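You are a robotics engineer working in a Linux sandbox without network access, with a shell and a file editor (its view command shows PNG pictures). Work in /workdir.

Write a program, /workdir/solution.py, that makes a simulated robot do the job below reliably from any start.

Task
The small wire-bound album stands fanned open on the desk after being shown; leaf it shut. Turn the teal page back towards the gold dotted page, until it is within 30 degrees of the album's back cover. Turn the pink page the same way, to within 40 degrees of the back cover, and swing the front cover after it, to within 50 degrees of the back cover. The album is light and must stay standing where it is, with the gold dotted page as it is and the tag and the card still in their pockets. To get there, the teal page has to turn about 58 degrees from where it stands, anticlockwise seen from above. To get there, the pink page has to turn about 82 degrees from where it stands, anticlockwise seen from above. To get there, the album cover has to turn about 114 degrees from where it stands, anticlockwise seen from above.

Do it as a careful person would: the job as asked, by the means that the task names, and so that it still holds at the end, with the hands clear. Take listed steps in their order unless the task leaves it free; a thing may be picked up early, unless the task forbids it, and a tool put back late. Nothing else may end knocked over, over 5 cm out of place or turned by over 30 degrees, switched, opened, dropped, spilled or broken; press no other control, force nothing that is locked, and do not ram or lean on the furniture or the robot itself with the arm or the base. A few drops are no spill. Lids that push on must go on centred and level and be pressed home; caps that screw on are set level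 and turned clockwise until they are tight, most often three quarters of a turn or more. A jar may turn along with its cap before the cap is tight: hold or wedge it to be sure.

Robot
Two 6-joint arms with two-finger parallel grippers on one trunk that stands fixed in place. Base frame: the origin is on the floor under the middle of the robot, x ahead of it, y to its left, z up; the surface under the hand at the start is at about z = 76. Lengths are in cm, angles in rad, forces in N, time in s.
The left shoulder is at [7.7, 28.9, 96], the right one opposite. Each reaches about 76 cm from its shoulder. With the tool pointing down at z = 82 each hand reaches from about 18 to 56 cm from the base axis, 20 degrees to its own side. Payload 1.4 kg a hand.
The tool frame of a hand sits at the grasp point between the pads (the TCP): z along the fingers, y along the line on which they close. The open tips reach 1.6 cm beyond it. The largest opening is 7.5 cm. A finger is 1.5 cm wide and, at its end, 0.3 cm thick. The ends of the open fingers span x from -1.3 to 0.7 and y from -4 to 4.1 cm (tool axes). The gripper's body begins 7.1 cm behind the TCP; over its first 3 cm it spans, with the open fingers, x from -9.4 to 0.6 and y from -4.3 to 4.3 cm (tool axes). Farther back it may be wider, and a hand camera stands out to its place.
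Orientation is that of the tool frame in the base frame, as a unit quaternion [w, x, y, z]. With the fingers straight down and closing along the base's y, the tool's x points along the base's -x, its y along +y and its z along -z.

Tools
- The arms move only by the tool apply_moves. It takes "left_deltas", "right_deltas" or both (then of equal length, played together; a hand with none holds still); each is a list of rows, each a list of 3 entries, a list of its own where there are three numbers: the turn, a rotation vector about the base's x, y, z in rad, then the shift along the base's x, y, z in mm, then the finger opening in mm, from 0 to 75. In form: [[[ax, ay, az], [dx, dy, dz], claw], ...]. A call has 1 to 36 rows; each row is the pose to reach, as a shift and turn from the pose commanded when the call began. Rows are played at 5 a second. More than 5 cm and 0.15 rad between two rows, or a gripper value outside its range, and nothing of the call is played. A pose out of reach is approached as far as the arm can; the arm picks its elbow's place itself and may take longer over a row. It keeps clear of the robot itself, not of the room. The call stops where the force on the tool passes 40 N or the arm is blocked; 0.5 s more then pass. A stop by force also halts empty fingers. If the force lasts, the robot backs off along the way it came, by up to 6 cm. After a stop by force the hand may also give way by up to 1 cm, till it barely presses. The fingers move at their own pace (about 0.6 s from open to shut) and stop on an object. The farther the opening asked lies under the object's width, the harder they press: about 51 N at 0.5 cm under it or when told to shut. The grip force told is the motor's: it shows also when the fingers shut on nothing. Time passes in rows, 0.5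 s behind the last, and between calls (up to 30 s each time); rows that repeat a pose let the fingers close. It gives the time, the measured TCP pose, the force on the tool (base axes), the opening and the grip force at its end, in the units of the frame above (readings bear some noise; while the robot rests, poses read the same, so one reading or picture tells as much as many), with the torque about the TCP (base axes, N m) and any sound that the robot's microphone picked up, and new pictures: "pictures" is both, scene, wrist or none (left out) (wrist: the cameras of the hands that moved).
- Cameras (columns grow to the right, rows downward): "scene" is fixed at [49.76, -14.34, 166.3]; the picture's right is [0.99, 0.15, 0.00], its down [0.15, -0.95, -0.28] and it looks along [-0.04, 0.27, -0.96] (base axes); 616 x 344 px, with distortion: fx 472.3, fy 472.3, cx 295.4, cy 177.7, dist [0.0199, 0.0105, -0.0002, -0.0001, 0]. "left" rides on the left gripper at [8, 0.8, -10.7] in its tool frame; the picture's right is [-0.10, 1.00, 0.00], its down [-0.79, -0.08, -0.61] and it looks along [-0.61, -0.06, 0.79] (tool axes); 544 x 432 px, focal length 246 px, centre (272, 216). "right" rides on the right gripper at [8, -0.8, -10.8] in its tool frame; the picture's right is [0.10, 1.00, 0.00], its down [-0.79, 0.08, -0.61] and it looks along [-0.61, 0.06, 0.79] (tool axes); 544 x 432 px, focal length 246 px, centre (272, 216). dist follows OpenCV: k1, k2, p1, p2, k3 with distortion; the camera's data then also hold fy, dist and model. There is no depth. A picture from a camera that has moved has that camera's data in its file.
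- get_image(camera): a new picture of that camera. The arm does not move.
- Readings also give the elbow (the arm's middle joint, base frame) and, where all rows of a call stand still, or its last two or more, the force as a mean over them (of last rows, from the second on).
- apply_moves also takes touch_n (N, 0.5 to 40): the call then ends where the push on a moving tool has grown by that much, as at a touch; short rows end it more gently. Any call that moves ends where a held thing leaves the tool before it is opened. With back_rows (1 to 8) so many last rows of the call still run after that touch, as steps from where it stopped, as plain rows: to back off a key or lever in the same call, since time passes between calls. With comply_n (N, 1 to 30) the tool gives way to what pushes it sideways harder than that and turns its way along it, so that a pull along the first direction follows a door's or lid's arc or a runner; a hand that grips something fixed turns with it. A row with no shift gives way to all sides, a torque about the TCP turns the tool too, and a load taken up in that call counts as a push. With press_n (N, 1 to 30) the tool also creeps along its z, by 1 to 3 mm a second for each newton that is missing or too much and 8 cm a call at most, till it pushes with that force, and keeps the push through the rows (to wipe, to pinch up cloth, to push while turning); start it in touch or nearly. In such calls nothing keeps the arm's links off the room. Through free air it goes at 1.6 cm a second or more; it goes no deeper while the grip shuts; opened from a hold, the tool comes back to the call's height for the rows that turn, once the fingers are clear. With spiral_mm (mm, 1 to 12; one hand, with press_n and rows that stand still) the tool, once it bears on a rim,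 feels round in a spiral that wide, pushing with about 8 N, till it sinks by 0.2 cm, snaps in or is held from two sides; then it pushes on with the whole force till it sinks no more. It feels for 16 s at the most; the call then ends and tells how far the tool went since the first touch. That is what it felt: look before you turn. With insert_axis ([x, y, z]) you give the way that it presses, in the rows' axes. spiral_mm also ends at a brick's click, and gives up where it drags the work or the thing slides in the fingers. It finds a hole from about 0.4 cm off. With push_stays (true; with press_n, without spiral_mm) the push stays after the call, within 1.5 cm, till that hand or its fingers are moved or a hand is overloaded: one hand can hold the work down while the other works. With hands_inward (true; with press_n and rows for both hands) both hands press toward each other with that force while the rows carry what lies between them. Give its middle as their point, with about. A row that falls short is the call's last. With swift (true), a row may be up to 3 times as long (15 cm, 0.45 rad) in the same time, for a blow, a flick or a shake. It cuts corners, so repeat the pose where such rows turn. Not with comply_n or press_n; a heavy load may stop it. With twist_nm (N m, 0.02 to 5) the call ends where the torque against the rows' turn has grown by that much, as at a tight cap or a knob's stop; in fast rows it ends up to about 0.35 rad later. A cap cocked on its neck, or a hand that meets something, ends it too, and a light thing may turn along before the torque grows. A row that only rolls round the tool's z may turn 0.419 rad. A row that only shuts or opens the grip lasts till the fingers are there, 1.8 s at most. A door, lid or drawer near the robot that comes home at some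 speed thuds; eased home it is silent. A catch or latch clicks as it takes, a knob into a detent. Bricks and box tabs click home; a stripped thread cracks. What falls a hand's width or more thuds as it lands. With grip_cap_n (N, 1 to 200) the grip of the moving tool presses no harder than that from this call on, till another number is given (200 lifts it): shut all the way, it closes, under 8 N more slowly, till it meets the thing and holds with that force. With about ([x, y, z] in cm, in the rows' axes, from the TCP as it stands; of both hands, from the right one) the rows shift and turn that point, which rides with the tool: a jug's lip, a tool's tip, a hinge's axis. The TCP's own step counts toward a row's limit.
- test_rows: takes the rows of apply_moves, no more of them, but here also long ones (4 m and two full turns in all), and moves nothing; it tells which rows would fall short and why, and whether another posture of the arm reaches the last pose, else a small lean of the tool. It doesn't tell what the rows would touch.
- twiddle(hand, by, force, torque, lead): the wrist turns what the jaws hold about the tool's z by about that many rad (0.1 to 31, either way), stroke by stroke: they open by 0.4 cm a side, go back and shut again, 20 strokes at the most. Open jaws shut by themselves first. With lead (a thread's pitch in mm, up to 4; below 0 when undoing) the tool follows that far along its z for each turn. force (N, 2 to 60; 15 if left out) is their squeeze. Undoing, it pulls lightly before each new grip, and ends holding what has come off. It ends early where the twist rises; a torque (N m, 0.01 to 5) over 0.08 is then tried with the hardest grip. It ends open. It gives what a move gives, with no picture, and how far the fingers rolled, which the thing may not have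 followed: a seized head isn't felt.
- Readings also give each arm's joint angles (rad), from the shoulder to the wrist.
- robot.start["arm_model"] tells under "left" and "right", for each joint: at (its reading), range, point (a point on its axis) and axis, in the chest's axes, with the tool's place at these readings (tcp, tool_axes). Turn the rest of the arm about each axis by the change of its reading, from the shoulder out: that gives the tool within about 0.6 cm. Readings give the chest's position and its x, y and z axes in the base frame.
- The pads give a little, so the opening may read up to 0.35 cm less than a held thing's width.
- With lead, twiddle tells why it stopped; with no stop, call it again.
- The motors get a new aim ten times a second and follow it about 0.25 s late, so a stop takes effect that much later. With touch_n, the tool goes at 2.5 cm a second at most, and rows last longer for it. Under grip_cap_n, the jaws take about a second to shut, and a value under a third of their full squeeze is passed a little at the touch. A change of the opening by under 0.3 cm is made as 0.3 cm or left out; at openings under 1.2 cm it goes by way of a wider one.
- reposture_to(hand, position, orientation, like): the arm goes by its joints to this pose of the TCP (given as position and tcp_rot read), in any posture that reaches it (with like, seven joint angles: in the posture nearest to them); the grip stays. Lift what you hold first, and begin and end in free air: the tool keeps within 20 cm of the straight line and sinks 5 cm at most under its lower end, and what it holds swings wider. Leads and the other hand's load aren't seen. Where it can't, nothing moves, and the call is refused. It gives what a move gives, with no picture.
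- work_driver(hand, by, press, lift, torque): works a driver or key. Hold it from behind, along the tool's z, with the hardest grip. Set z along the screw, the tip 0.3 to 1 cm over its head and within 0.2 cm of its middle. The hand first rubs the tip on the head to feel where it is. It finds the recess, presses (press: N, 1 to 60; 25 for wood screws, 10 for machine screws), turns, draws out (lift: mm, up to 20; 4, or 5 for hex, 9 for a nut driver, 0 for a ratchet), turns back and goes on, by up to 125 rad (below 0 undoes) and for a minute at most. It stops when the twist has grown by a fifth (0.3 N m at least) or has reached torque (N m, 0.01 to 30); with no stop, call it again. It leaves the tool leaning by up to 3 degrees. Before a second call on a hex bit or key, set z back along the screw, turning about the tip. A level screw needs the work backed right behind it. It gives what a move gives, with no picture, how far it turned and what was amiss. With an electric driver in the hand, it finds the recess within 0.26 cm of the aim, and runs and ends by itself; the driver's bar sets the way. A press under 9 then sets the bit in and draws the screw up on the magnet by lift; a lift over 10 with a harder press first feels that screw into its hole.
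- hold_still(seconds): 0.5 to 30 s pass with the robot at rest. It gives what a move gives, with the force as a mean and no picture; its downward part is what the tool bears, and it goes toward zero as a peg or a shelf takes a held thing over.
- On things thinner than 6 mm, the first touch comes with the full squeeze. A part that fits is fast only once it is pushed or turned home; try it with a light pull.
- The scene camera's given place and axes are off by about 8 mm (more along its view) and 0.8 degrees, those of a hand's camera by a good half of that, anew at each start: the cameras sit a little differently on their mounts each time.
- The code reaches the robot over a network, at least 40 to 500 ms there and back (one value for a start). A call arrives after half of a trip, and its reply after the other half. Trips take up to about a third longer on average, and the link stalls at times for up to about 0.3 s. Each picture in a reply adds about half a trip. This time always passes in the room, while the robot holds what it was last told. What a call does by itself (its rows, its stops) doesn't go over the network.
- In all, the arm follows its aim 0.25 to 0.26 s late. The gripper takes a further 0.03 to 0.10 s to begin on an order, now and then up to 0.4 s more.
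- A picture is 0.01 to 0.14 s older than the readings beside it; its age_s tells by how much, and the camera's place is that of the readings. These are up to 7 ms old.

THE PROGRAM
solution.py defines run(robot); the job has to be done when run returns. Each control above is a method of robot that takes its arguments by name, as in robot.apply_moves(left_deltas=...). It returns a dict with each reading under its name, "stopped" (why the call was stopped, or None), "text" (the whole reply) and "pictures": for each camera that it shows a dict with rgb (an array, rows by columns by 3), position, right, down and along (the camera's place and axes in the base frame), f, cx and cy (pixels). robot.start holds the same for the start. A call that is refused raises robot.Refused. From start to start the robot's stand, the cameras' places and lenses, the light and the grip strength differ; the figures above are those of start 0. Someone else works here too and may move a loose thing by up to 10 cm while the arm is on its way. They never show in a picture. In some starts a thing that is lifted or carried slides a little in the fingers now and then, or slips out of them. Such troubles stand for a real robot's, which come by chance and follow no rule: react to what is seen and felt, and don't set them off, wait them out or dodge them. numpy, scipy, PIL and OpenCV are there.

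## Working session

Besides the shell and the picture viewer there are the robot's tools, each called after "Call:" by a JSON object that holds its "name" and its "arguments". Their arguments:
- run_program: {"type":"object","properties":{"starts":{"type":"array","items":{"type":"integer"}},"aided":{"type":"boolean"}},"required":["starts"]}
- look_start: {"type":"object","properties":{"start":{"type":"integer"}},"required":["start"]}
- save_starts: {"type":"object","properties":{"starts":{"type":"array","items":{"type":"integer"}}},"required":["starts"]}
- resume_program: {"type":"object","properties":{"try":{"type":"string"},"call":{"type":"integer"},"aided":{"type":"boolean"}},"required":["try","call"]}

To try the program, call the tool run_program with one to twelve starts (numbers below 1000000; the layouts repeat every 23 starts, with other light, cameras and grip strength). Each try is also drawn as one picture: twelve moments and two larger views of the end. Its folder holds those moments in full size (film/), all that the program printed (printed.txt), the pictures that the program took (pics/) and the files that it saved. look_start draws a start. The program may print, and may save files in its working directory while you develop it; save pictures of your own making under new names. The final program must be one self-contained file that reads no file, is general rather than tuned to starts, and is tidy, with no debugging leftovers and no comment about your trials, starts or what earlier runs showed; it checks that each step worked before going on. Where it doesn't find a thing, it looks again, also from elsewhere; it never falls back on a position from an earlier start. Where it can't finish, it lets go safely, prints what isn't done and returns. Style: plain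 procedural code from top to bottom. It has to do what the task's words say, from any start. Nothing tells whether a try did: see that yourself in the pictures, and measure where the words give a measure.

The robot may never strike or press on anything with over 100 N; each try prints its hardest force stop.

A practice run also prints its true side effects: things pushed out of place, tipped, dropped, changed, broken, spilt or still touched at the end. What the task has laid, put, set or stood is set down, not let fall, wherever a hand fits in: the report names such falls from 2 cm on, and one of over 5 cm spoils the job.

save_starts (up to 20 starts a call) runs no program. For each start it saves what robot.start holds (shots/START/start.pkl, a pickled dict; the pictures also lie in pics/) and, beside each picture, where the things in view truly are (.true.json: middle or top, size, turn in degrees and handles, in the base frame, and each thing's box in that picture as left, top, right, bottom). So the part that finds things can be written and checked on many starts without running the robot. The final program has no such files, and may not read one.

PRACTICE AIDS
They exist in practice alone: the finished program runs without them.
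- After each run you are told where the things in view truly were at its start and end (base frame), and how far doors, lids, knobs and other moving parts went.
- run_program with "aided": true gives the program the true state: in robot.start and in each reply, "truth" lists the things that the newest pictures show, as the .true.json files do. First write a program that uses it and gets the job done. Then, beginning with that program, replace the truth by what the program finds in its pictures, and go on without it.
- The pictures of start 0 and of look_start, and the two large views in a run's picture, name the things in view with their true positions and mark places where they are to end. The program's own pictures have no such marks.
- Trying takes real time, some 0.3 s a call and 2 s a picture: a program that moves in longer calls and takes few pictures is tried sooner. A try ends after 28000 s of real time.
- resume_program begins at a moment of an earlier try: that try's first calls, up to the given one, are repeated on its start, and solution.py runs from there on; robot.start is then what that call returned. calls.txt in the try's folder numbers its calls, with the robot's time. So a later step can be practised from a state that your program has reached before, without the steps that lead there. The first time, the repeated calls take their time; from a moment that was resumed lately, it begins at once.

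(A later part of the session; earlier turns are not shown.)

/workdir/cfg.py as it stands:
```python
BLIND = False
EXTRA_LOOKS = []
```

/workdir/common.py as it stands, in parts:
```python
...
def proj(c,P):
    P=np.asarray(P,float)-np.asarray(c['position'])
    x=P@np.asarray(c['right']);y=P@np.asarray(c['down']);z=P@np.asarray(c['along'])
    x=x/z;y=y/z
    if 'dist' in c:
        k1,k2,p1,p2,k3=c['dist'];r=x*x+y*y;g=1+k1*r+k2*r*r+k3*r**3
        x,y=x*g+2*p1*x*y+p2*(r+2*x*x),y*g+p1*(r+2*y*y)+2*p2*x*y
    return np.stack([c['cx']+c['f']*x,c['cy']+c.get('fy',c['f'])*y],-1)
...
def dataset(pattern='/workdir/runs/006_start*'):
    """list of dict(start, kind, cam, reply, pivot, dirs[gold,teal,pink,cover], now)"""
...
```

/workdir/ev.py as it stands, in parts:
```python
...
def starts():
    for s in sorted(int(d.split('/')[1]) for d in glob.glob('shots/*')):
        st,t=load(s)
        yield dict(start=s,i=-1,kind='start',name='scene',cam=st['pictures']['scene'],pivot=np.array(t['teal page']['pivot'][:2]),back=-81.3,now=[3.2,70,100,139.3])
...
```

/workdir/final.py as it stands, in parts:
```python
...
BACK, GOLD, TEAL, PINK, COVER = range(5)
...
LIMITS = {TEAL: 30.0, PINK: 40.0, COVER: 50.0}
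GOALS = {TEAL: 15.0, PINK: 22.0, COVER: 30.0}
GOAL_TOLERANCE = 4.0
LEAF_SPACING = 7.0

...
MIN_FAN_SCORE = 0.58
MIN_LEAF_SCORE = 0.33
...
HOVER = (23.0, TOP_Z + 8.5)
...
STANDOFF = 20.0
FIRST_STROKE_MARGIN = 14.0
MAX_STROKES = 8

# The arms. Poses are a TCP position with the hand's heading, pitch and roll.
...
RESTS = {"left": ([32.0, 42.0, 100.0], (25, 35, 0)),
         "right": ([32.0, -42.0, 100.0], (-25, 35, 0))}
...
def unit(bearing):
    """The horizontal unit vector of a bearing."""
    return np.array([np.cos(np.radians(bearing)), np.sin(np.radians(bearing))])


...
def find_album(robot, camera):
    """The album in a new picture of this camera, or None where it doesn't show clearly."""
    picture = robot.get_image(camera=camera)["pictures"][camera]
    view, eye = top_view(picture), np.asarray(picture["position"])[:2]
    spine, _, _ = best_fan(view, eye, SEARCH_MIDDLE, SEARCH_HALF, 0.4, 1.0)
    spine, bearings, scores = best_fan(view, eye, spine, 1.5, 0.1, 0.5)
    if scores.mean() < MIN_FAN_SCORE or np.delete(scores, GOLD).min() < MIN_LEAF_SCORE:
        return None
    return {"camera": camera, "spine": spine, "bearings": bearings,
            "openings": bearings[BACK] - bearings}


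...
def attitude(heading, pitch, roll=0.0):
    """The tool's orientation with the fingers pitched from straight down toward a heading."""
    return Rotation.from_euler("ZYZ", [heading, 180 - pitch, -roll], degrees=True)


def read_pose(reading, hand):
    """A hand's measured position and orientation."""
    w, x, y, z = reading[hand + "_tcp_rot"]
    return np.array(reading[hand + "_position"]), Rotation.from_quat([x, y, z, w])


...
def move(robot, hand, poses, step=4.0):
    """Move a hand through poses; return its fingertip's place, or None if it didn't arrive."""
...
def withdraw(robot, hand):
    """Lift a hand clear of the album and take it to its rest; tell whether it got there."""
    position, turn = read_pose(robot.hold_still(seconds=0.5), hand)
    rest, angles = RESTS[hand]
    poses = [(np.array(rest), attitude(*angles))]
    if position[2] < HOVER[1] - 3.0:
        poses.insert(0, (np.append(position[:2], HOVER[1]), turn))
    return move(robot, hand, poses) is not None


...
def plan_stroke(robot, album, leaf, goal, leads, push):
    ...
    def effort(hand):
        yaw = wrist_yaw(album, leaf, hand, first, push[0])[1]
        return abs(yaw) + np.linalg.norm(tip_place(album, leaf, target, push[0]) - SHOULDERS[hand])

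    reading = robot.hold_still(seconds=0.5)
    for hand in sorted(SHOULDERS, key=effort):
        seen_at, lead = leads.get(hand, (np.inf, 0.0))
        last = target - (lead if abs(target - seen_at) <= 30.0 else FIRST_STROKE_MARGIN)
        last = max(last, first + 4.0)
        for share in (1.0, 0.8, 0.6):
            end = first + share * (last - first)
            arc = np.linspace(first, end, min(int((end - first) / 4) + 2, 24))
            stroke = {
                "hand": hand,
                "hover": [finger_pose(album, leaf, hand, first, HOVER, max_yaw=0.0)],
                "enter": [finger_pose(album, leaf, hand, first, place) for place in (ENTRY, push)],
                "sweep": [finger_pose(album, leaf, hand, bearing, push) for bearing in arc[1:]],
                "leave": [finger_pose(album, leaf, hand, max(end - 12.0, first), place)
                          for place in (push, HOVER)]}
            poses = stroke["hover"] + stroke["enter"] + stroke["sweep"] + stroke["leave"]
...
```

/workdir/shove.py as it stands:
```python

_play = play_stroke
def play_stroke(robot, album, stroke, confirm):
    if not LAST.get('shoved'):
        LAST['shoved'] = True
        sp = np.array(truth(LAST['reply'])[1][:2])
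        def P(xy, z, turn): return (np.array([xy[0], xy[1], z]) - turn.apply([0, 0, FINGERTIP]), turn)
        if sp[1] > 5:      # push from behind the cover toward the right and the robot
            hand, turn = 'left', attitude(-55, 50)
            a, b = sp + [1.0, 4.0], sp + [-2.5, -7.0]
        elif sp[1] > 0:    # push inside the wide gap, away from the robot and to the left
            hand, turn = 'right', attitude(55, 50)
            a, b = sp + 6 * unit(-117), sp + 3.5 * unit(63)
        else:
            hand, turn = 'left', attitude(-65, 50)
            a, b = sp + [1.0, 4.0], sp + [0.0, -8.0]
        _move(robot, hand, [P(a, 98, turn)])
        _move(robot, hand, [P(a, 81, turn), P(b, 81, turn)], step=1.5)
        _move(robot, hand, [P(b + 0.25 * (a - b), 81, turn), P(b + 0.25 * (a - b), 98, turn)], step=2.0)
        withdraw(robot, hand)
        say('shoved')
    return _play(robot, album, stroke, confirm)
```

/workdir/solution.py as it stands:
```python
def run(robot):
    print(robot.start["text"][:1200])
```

```bash
cd /workdir && python3 - <<'EOF'
s = open('final.py').read()
def rep(a, b):
    global s
    assert s.count(a) == 1, a
    s = s.replace(a, b)
rep('GOALS = {TEAL: 15.0, PINK: 22.0, COVER: 30.0}', 'GOALS = {TEAL: 15.0, PINK: 23.0, COVER: 32.0}')
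rep('LEAF_SPACING = 7.0', 'LEAF_SPACING = 8.0')
rep('''FIRST_STROKE_MARGIN = 14.0
''', '''FIRST_STROKE_MARGIN = 14.0
MAX_SWEEP = 145.0
''')
rep('''    if scores.mean() < MIN_FAN_SCORE or''', '''    faint, clear = sorted((TEAL, PINK), key=scores.item)
    if scores[faint] < MIN_LEAF_SCORE and bearings[BACK] - bearings[clear] < LIMITS[TEAL]:
        # Two turned pages that lie against each other show as one edge.
        bearings[faint], scores[faint] = bearings[clear], scores[clear]
    if scores.mean() < MIN_FAN_SCORE or''')
rep('''    """Lift a hand clear of the album and take it to its rest; tell whether it got there."""
    position, turn = read_pose(robot.hold_still(seconds=0.5), hand)
    rest, angles = RESTS[hand]
    poses = [(np.array(rest), attitude(*angles))]
    if position[2] < HOVER[1] - 3.0:
        poses.insert(0, (np.append(position[:2], HOVER[1]), turn))
    return move(robot, hand, poses) is not None
''', '''    """Draw a hand up and back out of the album to its rest; tell whether it got there."""
    rest, angles = RESTS[hand]
    for _ in range(3):
        position, turn = read_pose(robot.hold_still(seconds=0.5), hand)
        poses = [(np.array(rest), attitude(*angles))]
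        if position[2] < HOVER[1] - 3.0:
            drawn_back = position - turn.apply([0, 0, 4.0])
            poses.insert(0, (np.append(drawn_back[:2], HOVER[1]), turn))
        if move(robot, hand, poses) is not None:
            return True
    return False
''')
rep('''        last = max(last, first + 4.0)
''', '''        last = np.clip(last, first + 4.0, first + MAX_SWEEP)
''')
rep('min(int((end - first) / 4) + 2, 24))', 'int((end - first) / 5) + 2)')
open('final.py', 'w').write(s)
EOF
cat > evfinal.py <<'EOF'
import sys, numpy as np, cv2, final
from multiprocessing import Pool
from common import *
from ev import starts
np.set_printoptions(precision=2, suppress=True, linewidth=200)
cv2.setNumThreads(1)
class R:
    def __init__(s, cam): s.cam = cam
    def get_image(s, camera): return {'pictures': {camera: s.cam}}
L = {}
_b = final.best_fan
def bf(*a):
    L['f'] = _b(*a); return L['f']
final.best_fan = bf
def fake(d):
    cam = dict(d['cam']); im = cam['rgb'].copy(); p = d['pivot']
    P = [[p[0]+23*np.cos(a)*f, p[1]+23*np.sin(a)*f, z] for a in np.radians(np.arange(-72,-232,-5)) for z in (76,90) for f in (1,-.15)]
    m = np.zeros(im.shape[:2], np.uint8); cv2.fillConvexPoly(m, cv2.convexHull(proj(cam, np.array(P)).astype(np.int32)), 255)
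    cam['rgb'] = cv2.inpaint(im, m, 3, cv2.INPAINT_TELEA)
    a = final.find_album(R(cam), 'c'); return a is not None, float(L['f'][2].mean()), d['start'], L['f'][2]
def real(d):
    a = final.find_album(R(d['cam']), 'c'); s, b, sc = L['f']
    return d['start'], d['name'], a is not None, (b[0]-b[1:]), d['now'], sc
if __name__ == '__main__':
    with Pool(4) as P:
        out = P.map(fake, list(starts()) + [d for d in dataset() if d['kind'] == 'hover'][::3])
        print('false accepted', sum(o[0] for o in out), 'of', len(out))
        for o in sorted(out, key=lambda o: -o[1])[:4]: print(o)
        for o in P.map(real, dataset('/workdir/runs/009_start5')): print(o)
EOF
time python3 evfinal.py
```

```text
false accepted 0 of 56
(False, 0.5698047161102295, 25, array([0.39, 0.7 , 0.73, 0.73, 0.29]))
(False, 0.5663931846618653, 25, array([0.4 , 0.7 , 0.72, 0.72, 0.29]))
(False, 0.5401643276214599, 10, array([0.43, 0.56, 0.67, 0.67, 0.36]))
(False, 0.5199951291084289, 24, array([0.26, 0.69, 0.66, 0.66, 0.33]))
(5, 'scene', True, array([  5. ,  70.5,  99.5, 139. ]), [3.2, 70.0, 100.0, 139.3], array([0.87, 0.75, 0.89, 0.81, 0.92]))
(5, 'scene', True, array([  3.,  92.,  96., 129.]), [0.0, 95.2, 96.5, 128.9], array([0.88, 0.45, 0.36, 0.65, 0.95]))
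(5, 'scene', True, array([  3.,  92.,  96., 129.]), [0.0, 95.2, 96.5, 128.9], array([0.9 , 0.45, 0.34, 0.65, 0.94]))
(5, 'scene', True, array([  3.,  92.,  96., 129.]), [0.0, 95.2, 96.5, 128.9], array([0.88, 0.45, 0.37, 0.64, 0.94]))
(5, 'scene', False, array([  3. ,  93. ,  96. , 127.5]), [0.0, 97.0, 98.2, 127.7], array([0.87, 0.44, 0.28, 0.6 , 0.91]))
(5, 'scene', False, array([  3.,  93.,  96., 128.]), [0.0, 97.0, 98.2, 127.7], array([0.87, 0.44, 0.29, 0.63, 0.91]))
(5, 'right', True, array([ 10.5,  92. ,  95. , 127. ]), [0.0, 97.0, 98.2, 127.7], array([0.66, 0.3 , 0.37, 0.68, 0.92]))
(5, 'scene', True, array([  3. ,  29.5,  29.5, 123.5]), [0.0, 28.9, 30.2, 123.7], array([0.96, 0.47, 0.64, 0.64, 0.78]))
(5, 'scene', True, array([  3. ,  29.5,  29.5, 123.5]), [0.0, 28.9, 30.2, 123.7], array([0.96, 0.47, 0.64, 0.64, 0.78]))
(5, 'right', True, array([ 11.5,  28.5,  28.5, 123.5]), [0.0, 28.9, 30.2, 123.7], array([0.79, 0.27, 0.88, 0.88, 0.81]))
(5, 'left', False, array([ 11.5,  29.5,  29.5, 127. ]), [0.1, 28.9, 30.2, 123.7], array([0.6 , 0.1 , 0.57, 0.57, 0.83]))
(5, 'scene', True, array([  3. ,  29.5,  29.5, 123.5]), [0.1, 28.9, 30.2, 123.7], array([0.96, 0.46, 0.63, 0.63, 0.78]))
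(5, 'scene', False, array([  3. ,  27. ,  30. , 124.5]), [0.1, 28.9, 30.2, 123.7], array([0.9 , 0.49, 0.11, 0.6 , 0.8 ]))
(5, 'right', True, array([ 11. ,  28.5,  28.5, 123. ]), [0.1, 28.9, 30.2, 123.7], array([0.8 , 0.28, 0.83, 0.83, 0.8 ]))
(5, 'left', True, array([ 11. ,  29. ,  29. , 125.5]), [0.1, 28.9, 30.2, 123.7], array([0.56, 0.1 , 0.72, 0.72, 0.85]))
real	0m30.852s
user	0m57.650s
sys	0m1.907s
```

```bash
cd /workdir && sed -i 's/bearings\[faint\], scores\[faint\] = bearings\[clear\], scores\[clear\]/bearings[faint], scores[faint] = bearings[clear], MIN_LEAF_SCORE/' final.py && python3 evfinal.py | cut -c1-150 && python3 - <<'EOF'
s = open('/workdir/shove.py').read()
s = s.replace("""hand, turn = 'right', attitude(55, 50)
            a, b = sp + 6 * unit(-117), sp + 3.5 * unit(63)""", """GOALS[PINK] = 10.0; globals()['LEAF_SPACING'] = -3.0
            return _play(robot, album, stroke, confirm)""")
s = s.replace("""hand, turn = 'left', attitude(-65, 50)
            a, b = sp + [1.0, 4.0], sp + [0.0, -8.0]""", """hand, turn = 'right', attitude(40, 55)
            a, b = sp + 7 * unit(-117), sp + 7 * unit(-117) + [5.0, 3.0]""")
open('/workdir/shove.py', 'w').write(s)
EOF
cat final.py harness.py cfg.py shove.py > solution.py
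```

```text
false accepted 0 of 56
(False, 0.4892260465621948, 25, array([0.39, 0.7 , 0.73, 0.33, 0.29]))
(False, 0.48810438251495364, 25, array([0.4 , 0.7 , 0.72, 0.33, 0.29]))
(False, 0.48316316604614257, 2, array([0.86, 0.5 , 0.24, 0.59, 0.23]))
(False, 0.47987589836120603, 25, array([0.41, 0.69, 0.34, 0.68, 0.27]))
(5, 'scene', True, array([  5. ,  70.5,  99.5, 139. ]), [3.2, 70.0, 100.0, 139.3], array([0.87, 0.75, 0.89, 0.81, 0.92]))
(5, 'scene', True, array([  3.,  92.,  96., 129.]), [0.0, 95.2, 96.5, 128.9], array([0.88, 0.45, 0.36, 0.65, 0.95]))
(5, 'scene', True, array([  3.,  92.,  96., 129.]), [0.0, 95.2, 96.5, 128.9], array([0.9 , 0.45, 0.34, 0.65, 0.94]))
(5, 'scene', True, array([  3.,  92.,  96., 129.]), [0.0, 95.2, 96.5, 128.9], array([0.88, 0.45, 0.37, 0.64, 0.94]))
(5, 'scene', False, array([  3. ,  93. ,  96. , 127.5]), [0.0, 97.0, 98.2, 127.7], array([0.87, 0.44, 0.28, 0.6 , 0.91]))
(5, 'scene', False, array([  3.,  93.,  96., 128.]), [0.0, 97.0, 98.2, 127.7], array([0.87, 0.44, 0.29, 0.63, 0.91]))
(5, 'right', True, array([ 10.5,  92. ,  95. , 127. ]), [0.0, 97.0, 98.2, 127.7], array([0.66, 0.3 , 0.37, 0.68, 0.92]))
(5, 'scene', True, array([  3. ,  29.5,  29.5, 123.5]), [0.0, 28.9, 30.2, 123.7], array([0.96, 0.47, 0.33, 0.64, 0.78]))
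(5, 'scene', True, array([  3. ,  29.5,  29.5, 123.5]), [0.0, 28.9, 30.2, 123.7], array([0.96, 0.47, 0.33, 0.64, 0.78]))
(5, 'right', True, array([ 11.5,  28.5,  28.5, 123.5]), [0.0, 28.9, 30.2, 123.7], array([0.79, 0.27, 0.88, 0.33, 0.81]))
(5, 'left', False, array([ 11.5,  29.5,  29.5, 127. ]), [0.1, 28.9, 30.2, 123.7], array([0.6 , 0.1 , 0.57, 0.33, 0.83]))
(5, 'scene', True, array([  3. ,  29.5,  29.5, 123.5]), [0.1, 28.9, 30.2, 123.7], array([0.96, 0.46, 0.33, 0.63, 0.78]))
(5, 'scene', False, array([  3. ,  27. ,  30. , 124.5]), [0.1, 28.9, 30.2, 123.7], array([0.9 , 0.49, 0.11, 0.6 , 0.8 ]))
(5, 'right', True, array([ 11. ,  28.5,  28.5, 123. ]), [0.1, 28.9, 30.2, 123.7], array([0.8 , 0.28, 0.83, 0.33, 0.8 ]))
(5, 'left', False, array([ 11. ,  29. ,  29. , 125.5]), [0.1, 28.9, 30.2, 123.7], array([0.56, 0.1 , 0.72, 0.33, 0.85]))
```

Call:
{"name": "run_program", "arguments": {"starts": [5,6,7], "aided": true}}

```text
start 5: the program ran to its end; ended at 128 s after 82 calls; force stops 0; side effects: none; picture: runs/012_start5/film.png
truly, at the start (base frame, cm): teal page middle [54.4, -2.2, 82.3], turned to 70.0 degrees (shut 0.0, open 182.0); pink page middle [53.7, 3.0, 82.0], turned to 100.0 degrees (shut 0.0, open 186.0); album cover middle [55.2, 9.8, 82.2], turned to 139.3 degrees (shut 0.0, open 194.0); journal card middle [51.7, -3.7, 84.8], turned -150.0 degrees; dotted tag middle [56.6, 3.2, 84.0], turned -180.0 degrees; gold dotted page middle [64.5, -6.6, 82.6], turned to 3.2 degrees (shut 0.0, open 178.0); blank chipboard tag middle [48.8, -49.0, 76.4], turned -87.0 degrees; scrapbook album middle [64.5, -6.2, 82.2], turned -90.0 degrees; scrapbook layout middle [75.5, -18.5, 91.3], turned -90.0 degrees; metal table lamp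 middle [65.0, 33.4, 108.1], turned -90.0 degrees; lamp button middle [62.6, 29.3, 78.9], slid to -0.0 (shut 0.0, open 0.4); lid middle [69.6, -44.0, 85.6], turned -112.0 degrees; white paint bottle middle [69.6, -44.0, 81.0], turned -112.0 degrees; blank chipboard tag middle [49.2, -58.5, 76.4], turned -92.0 degrees
truly, at the end (base frame, cm): teal page middle [62.2, -7.2, 82.3], turned to 14.9 degrees (shut 0.0, open 182.0); pink page middle [61.7, -6.5, 82.0], turned to 16.2 degrees (shut 0.0, open 186.0); album cover middle [58.5, -6.8, 82.2], turned to 31.3 degrees (shut 0.0, open 194.0); blank chipboard tag middle [48.8, -49.0, 76.4], turned -87.0 degrees; blank chipboard tag middle [49.2, -58.5, 76.4], turned -92.0 degrees; metal table lamp middle [65.0, 33.4, 108.1], turned -90.0 degrees; craft mat middle [53.0, -58.5, 76.1], turned -90.0 degrees; lamp button middle [62.6, 29.3, 78.9], slid to -0.0 (shut 0.0, open 0.4); blank chipboard tag middle [49.6, -68.0, 76.4], turned -85.0 degrees; lid middle [69.6, -44.0, 85.6], turned -112.0 degrees; lid middle [69.0, -53.2, 85.6], turned -59.0 degrees; lid middle [71.2, -48.6, 85.6], turned -80.0 degrees; white paint bottle middle [69.6, -44.0, 81.0], turned -112.0 degrees; pink paint bottle middle [69.0, -53.2, 81.0], turned -59.0 degrees; teal paint bottle middle [71.2, -48.6, 81.0], turned -80.0 degrees
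truly, parts that move: teal page turns from 0 (shut) to 182 (open) degrees: 70 at the start, 14.2 to 70 on the way, 14.9 at the end; pink page turns from 0 (shut) to 186 (open) degrees: 100 at the start, 15.5 to 101.3 on the way, 16.2 at the end; album cover turns from 0 (shut) to 194 (open) degrees: 139.3 at the start, 31.3 to 141.6 on the way, 31.3 at the end; gold dotted page turns from 0 (shut) to 178 (open) degrees: 3.2 at the start, 2.6 to 3.3 on the way, 2.7 at the end; lamp button slides from 0 (shut) to 4 (open) mm: -0 at the start, -0 to -0 on the way, -0 at the end; tickets drawer slides from 0 (shut) to 240 (open) mm: 0 at the start, 0 to 0 on the way, 0 at the end; twine drawer slides from 0 (shut) to 240 (open) mm: 0 at the start, 0 to 0 on the way, 0 at the end; clips drawer slides from 0 (shut) to 240 (open) mm: -0 at the start, -0 to -0 on the way, -0 at the end
teal page: last seen 14 degrees from the back cover
pink page: last seen 17 degrees from the back cover
front cover: last seen 32 degrees from the back cover
The album is shut.

start 6: the program ran to its end; ended at 302 s after 186 calls; force stops 0; side effects: album was pushed out of place; picture: runs/012_start6/film.png
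truly, at the start (base frame, cm): teal page middle [59.4, 2.8, 82.3], turned to 70.0 degrees (shut 0.0, open 182.0); pink page middle [58.7, 8.0, 82.0], turned to 100.0 degrees (shut 0.0, open 186.0); album cover middle [60.2, 14.8, 82.2], turned to 139.3 degrees (shut 0.0, open 194.0); journal card middle [56.7, 1.3, 84.8], turned -150.0 degrees; dotted tag middle [61.6, 8.2, 84.0], turned -180.0 degrees; blank chipboard tag middle [53.8, -44.0, 76.4], turned -87.0 degrees; gold dotted page middle [69.5, -1.6, 82.6], turned to 3.2 degrees (shut 0.0, open 178.0)
truly, at the end (base frame, cm): teal page middle [73.6, -10.2, 82.3], turned to 16.8 degrees (shut 0.0, open 182.0); pink page middle [72.5, -8.4, 82.0], turned to 25.9 degrees (shut 0.0, open 186.0); album cover middle [70.8, -8.2, 82.2], turned to 31.8 degrees (shut 0.0, open 194.0); blank chipboard tag middle [53.8, -44.0, 76.4], turned -87.0 degrees; blank chipboard tag middle [54.2, -53.5, 76.4], turned -92.0 degrees; craft mat middle [58.0, -53.5, 76.1], turned -90.0 degrees; blank chipboard tag middle [54.6, -63.0, 76.4], turned -85.0 degrees; metal table lamp middle [70.0, 38.4, 108.1], turned -90.0 degrees; lamp button middle [67.6, 34.3, 78.9], slid to -0.0 (shut 0.0, open 0.4); lid middle [74.0, -48.2, 85.6], turned -59.0 degrees
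truly, parts that move: teal page turns from 0 (shut) to 182 (open) degrees: 70 at the start, 15.1 to 106.2 on the way, 16.8 at the end; pink page turns from 0 (shut) to 186 (open) degrees: 100 at the start, 25.6 to 140.2 on the way, 25.9 at the end; album cover turns from 0 (shut) to 194 (open) degrees: 139.3 at the start, 31.8 to 146.1 on the way, 31.8 at the end; gold dotted page turns from 0 (shut) to 178 (open) degrees: 3.2 at the start, 3.2 to 4.5 on the way, 3.9 at the end; lamp button slides from 0 (shut) to 4 (open) mm: -0 at the start, -0 to -0 on the way, -0 at the end; yellow drawer slides from 0 (shut) to 240 (open) mm: 0 at the start, 0 to 0 on the way, 0 at the end; teal drawer slides from 0 (shut) to 240 (open) mm: 0 at the start, 0 to 0 on the way, 0 at the end; purple drawer slides from 0 (shut) to 240 (open) mm: 0 at the start, 0 to 0 on the way, 0 at the end
teal page: last seen 18 degrees from the back cover
pink page: last seen 26 degrees from the back cover
front cover: last seen 33 degrees from the back cover
The album is shut.

start 7: the program ran to its end; ended at 145 s after 91 calls; force stops 0; side effects: none; picture: runs/012_start7/film.png
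truly, at the start (base frame, cm): teal page middle [54.4, -7.2, 82.3], turned to 70.0 degrees (shut 0.0, open 182.0); pink page middle [53.7, -2.0, 82.0], turned to 100.0 degrees (shut 0.0, open 186.0); album cover middle [55.2, 4.8, 82.2], turned to 139.3 degrees (shut 0.0, open 194.0); journal card middle [51.7, -8.7, 84.8], turned -150.0 degrees; dotted tag middle [56.6, -1.8, 84.0], turned -180.0 degrees; gold dotted page middle [64.5, -11.6, 82.6], turned to 3.2 degrees (shut 0.0, open 178.0); scrapbook album middle [64.5, -11.2, 82.2], turned -90.0 degrees; blank chipboard tag middle [48.8, -54.0, 76.4], turned -87.0 degrees; metal table lamp middle [65.0, 28.4, 108.1], turned -90.0 degrees; lamp button middle [62.6, 24.3, 78.9], slid to -0.0 (shut 0.0, open 0.4); scrapbook layout middle [75.5, -23.5, 91.3], turned -90.0 degrees
truly, at the end (base frame, cm): teal page middle [63.4, -11.9, 82.3], turned to 18.5 degrees (shut 0.0, open 182.0); pink page middle [61.5, -10.9, 82.0], turned to 28.2 degrees (shut 0.0, open 186.0); album cover middle [59.5, -11.4, 82.2], turned to 36.1 degrees (shut 0.0, open 194.0); blank chipboard tag middle [48.8, -54.0, 76.4], turned -87.0 degrees; metal table lamp middle [65.0, 28.4, 108.1], turned -90.0 degrees; blank chipboard tag middle [49.2, -63.5, 76.4], turned -92.0 degrees; craft mat middle [53.0, -63.5, 76.1], turned -90.0 degrees; lid middle [69.6, -49.0, 85.6], turned -112.0 degrees; metal table lamp cord middle [54.9, 69.4, 76.9]; lid middle [69.0, -58.2, 85.6], turned -59.0 degrees; blank chipboard tag middle [49.6, -73.0, 76.4], turned -85.0 degrees; white paint bottle middle [69.6, -49.0, 81.0], turned -112.0 degrees; lid middle [71.2, -53.6, 85.6], turned -80.0 degrees; journal card middle [63.0, -14.8, 84.8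], turned -94.0 degrees
truly, parts that move: teal page turns from 0 (shut) to 182 (open) degrees: 70 at the start, 18.3 to 74 on the way, 18.5 at the end; pink page turns from 0 (shut) to 186 (open) degrees: 100 at the start, 27.9 to 104.3 on the way, 28.2 at the end; album cover turns from 0 (shut) to 194 (open) degrees: 139.3 at the start, 36.1 to 142.2 on the way, 36.1 at the end; gold dotted page turns from 0 (shut) to 178 (open) degrees: 3.2 at the start, -0 to 3.2 on the way, 0.2 at the end; lamp button slides from 0 (shut) to 4 (open) mm: -0 at the start, -0 to -0 on the way, -0 at the end; clips drawer slides from 0 (shut) to 240 (open) mm: -0 at the start, -0 to -0 on the way, -0 at the end; twine drawer slides from 0 (shut) to 240 (open) mm: 0 at the start, 0 to 0 on the way, 0 at the end; yellow drawer slides from 0 (shut) to 240 (open) mm: 0 at the start, 0 to 0 on the way, 0 at the end
teal page: last seen 18 degrees from the back cover
pink page: last seen 28 degrees from the back cover
front cover: last seen 35 degrees from the back cover
The album is shut.
```

```bash
cd /workdir && for s in 6 7; do echo == $s; cut -c1-190 runs/012_start$s/trace.txt; done
```

```text
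== 6
  see scene True [68.2  8. ] back -80.0 [  3.   70.5  99.  138.5] [88 72 88 80 83] true [None, 70.0, 100.0, 139.3] [67.8, 8.0, 82.2]
plan teal page goal 15.0 right {} 14.0
  MOVE FAILED left [ 32.  42. 100.]
shoved
  see scene True [65.4 -0.3] back -65.0 [  6.5 106.  136.  142.5] [78 57 77 86 85] true [3.7, 106.2, 136.6, 142.5] [65.0, -0.3, 82.2]
  see scene True [65.4 -0.3] back -65.0 [  6.5 106.  136.  142.5] [78 56 78 85 85] true [None, 106.2, 136.6, 142.5] [65.0, -0.3, 82.2]
  test: left hand would fall short: row 22, 24 (row 22: the arm is stretched; short by 0.7 cm and 0.0 rad; no clear posture reaches the last pose from here)
  test: left hand would fall short: row 20 (row 20: the arm is stretched; short by 2.0 cm and 0.0 rad; no clear posture reaches the last pose from here; it does with the tool turned by [-0.1
plan teal page goal 15.0 left {} 14.0
  see scene True [65.4 -0.3] back -65.0 [  6.5 106.  136.  142.5] [78 56 78 86 84] true [3.7, 106.2, 136.6, 142.5] [65.0, -0.3, 82.2]
  see scene True [65.2 -0.3] back -64.5 [  6.   64.  136.5 142.5] [76 61 90 85 89] true [None, 64.6, 138.0, 143.9] [64.8, -0.4, 82.2]
plan teal page goal 15.0 right {'left': array([-128.5,    1.1])} 14.0
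  see scene True [65.2 -0.3] back -64.5 [  6.   64.  136.5 142.5] [76 58 96 85 89] true [3.5, 64.6, 138.0, 143.9] [64.8, -0.4, 82.2]
  see scene True [64.8 -0.3] back -63.0 [  3.   29.  138.5 145. ] [84 69 94 88 90] true [None, 28.6, 139.4, 145.3] [64.7, -0.6, 82.2]
plan teal page goal 15.0 right {'left': array([-128.5,    1.1]), 'right': array([-92. ,   1.2])} 14.0
  see scene True [64.8 -0.3] back -63.0 [  3.   29.  138.5 145. ] [83 70 95 88 91] true [3.4, 28.6, 139.4, 145.3] [64.7, -0.6, 82.2]
  see scene True [64.7 -0.4] back -62.5 [  3.5  16.5 139.5 146. ] [82 87 78 89 89] true [None, 15.1, 140.2, 146.1] [64.7, -0.7, 82.2]
  test: left hand would fall short: row 26 (row 26: the arm is stretched; short by 3.4 cm and 0.017 rad; no clear posture reaches the last pose from here; it does with the tool turned by [-0
plan pink page goal 24.5 left {'left': array([-128.5,    1.1]), 'right': array([-79. ,   0.5])} 14.0
  see scene True [64.7 -0.4] back -62.5 [  3.5  16.5 139.5 146. ] [82 87 78 89 89] true [3.6, 15.1, 140.2, 146.1] [64.7, -0.7, 82.2]
  see scene True [72.1 -0.1] back -83.5 [  4.   16.5 107.  115. ] [66 54 64 86 94] true [None, 16.0, 107.6, 115.1] [71.8, -0.3, 82.2]
  test: left hand would fall short: row 20 (row 20: the arm is stretched; short by 2.9 cm and 0.0 rad; no clear posture reaches the last pose from here; it does with the tool turned by [-0.1
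plan pink page goal 24.5 left {} 14.0
  see scene True [72.1 -0.1] back -83.5 [  4.   16.5 107.  115. ] [66 54 64 86 94] true [4.0, 16.0, 107.6, 115.1] [71.8, -0.3, 82.2]
  see scene True [79.2 -1.3] back -112.0 [11.  70.5 74.  83. ] [44 62 35 84 96] true [None, 16.4, 81.6, 90.2] [78.7, -1.5, 82.2]
plan pink page goal 24.5 left {} 14.0
  see scene True [79.1 -1.3] back -111.0 [12.  71.5 75.  84. ] [43 63 35 85 96] true [4.5, 16.4, 81.6, 90.2] [78.7, -1.5, 82.2]
  see scene True [79.2 -1.5] back -105.5 [ 4.5 17.  42.5 90. ] [34 20 80 90 82] true [None, 16.2, 42.3, 90.4] [78.7, -1.6, 82.2]
plan pink page goal 24.5 right {} 14.0
  see scene True [79.2 -1.5] back -105.5 [ 4.5 17.  42.5 90. ] [35 20 80 91 79] true [3.9, 16.2, 42.3, 90.4] [78.7, -1.6, 82.2]
  see scene True [79.2 -1.6] back -105.5 [ 4.5 17.5 37.  90. ] [34 18 82 82 82] true [None, 16.3, 36.3, 90.6] [78.7, -1.6, 82.2]
plan pink page goal 24.5 right {'right': array([-142.5,    1.7])} 14.0
  see scene True [79.2 -1.6] back -105.5 [ 4.5 17.  37.  90. ] [34 19 82 86 80] true [3.9, 16.3, 36.3, 90.6] [78.7, -1.6, 82.2]
  see scene True [79.1 -1.6] back -105.5 [ 4.5 17.  26.  90. ] [35 21 96 82 77] true [None, 16.6, 25.6, 90.8] [78.6, -1.6, 82.2]
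plan front cover goal 34.0 left {'right': array([-131.5,    0.2])} 14.0
  see scene True [79.1 -1.6] back -105.0 [ 5.  17.5 26.5 90.5] [35 20 96 82 77] true [4.1, 16.6, 25.6, 90.8] [78.6, -1.6, 82.2]
  see scene True [79.2 -1.7] back -105.5 [ 5.  17.5 26.5 49.5] [34 19 96 89 97] true [None, 16.6, 25.7, 49.1] [78.7, -1.7, 82.2]
plan front cover goal 34.0 left {'right': array([-131.5,    0.2]), 'left': array([-155. ,   -0.1])} 14.0
  see scene True [79.2 -1.7] back -105.5 [ 5.  17.5 26.5 49.5] [34 19 96 90 97] true [3.9, 16.6, 25.7, 49.1] [78.7, -1.7, 82.2]
  see scene False [79.3 -1.7] back -106.5 [ 4.5 17.  25.5 31.5] [32 19 95 92 81] true [None, 16.8, 25.9, 31.8] [78.7, -1.8, 82.2]
  see scene False [79.3 -1.7] back -106.5 [ 4.5 17.  25.5 31.5] [32 19 95 93 81] true [None, 16.8, 25.9, 31.8] [78.7, -1.8, 82.2]
  see right True [79.6 -0.2] back -102.0 [ 3.5 17.5 26.5 33. ] [52 21 85 92 82] true [None, 16.8, 25.9, 31.8] [78.7, -1.8, 82.2]
== 7
  see scene True [62.2 -2.3] back -80.5 [  3.5  69.5 100.  139.5] [86 63 88 83 86] true [None, 70.0, 100.0, 139.3] [62.8, -2.0, 82.2]
plan teal page goal 15.0 right {} 14.0
shoved
  see scene True [63.1 -2.1] back -77.5 [  9.   73.5 102.5 141. ] [82  7 89 86 77] true [-0.0, 74.0, 102.3, 140.3] [63.8, -1.7, 82.2]
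  see scene True [63.  -2.1] back -77.0 [  8.5  35.  103.  141. ] [81  6 80 84 84] true [None, 36.2, 103.7, 141.3] [63.7, -1.8, 82.2]
plan teal page goal 15.0 right {'right': array([-112. ,   -0.2])} 14.0
  see scene True [63.  -2.1] back -77.0 [  8.5  35.  103.  141. ] [81  7 82 80 83] true [0.1, 36.2, 103.7, 141.3] [63.7, -1.8, 82.2]
  see scene True [63.  -2.2] back -77.0 [  8.5  18.  103.5 141. ] [87  5 77 78 86] true [None, 18.3, 104.3, 141.8] [63.6, -1.9, 82.2]
plan pink page goal 26.0 left {'right': array([-95.,  -2.])} 14.0
  see scene True [63.  -2.2] back -77.0 [  8.   18.  103.5 141. ] [88  6 77 79 86] true [0.1, 18.3, 104.3, 141.8] [63.6, -1.9, 82.2]
  see scene True [62.8 -2.2] back -76.0 [  9.   18.5  43.  141.5] [90  3 84 78 86] true [None, 18.8, 44.0, 142.2] [63.5, -2.0, 82.2]
plan pink page goal 26.0 right {'right': array([-95.,  -2.]), 'left': array([-119. ,   -1.8])} 14.0
  see scene True [62.8 -2.2] back -76.0 [ 12.   18.5  43.  141.5] [90  3 84 77 85] true [0.1, 18.8, 44.0, 142.2] [63.5, -2.0, 82.2]
  see scene True [62.8 -2.3] back -76.0 [  9.   18.   27.  141.5] [90  2 96 83 85] true [None, 18.8, 27.9, 142.1] [63.5, -2.0, 82.2]
plan front cover goal 35.0 left {'right': array([-103. ,   -2.2]), 'left': array([-119. ,   -1.8])} 14.0
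  see scene True [62.8 -2.3] back -76.0 [  8.   18.   27.  141.5] [89  3 96 82 86] true [0.1, 18.8, 27.9, 142.1] [63.5, -2.0, 82.2]
  see scene True [63.1 -2.5] back -77.0 [ 8.5 18.  27.5 35. ] [91  4 95 93 71] true [None, 18.5, 28.2, 36.1] [63.8, -2.1, 82.2]
```

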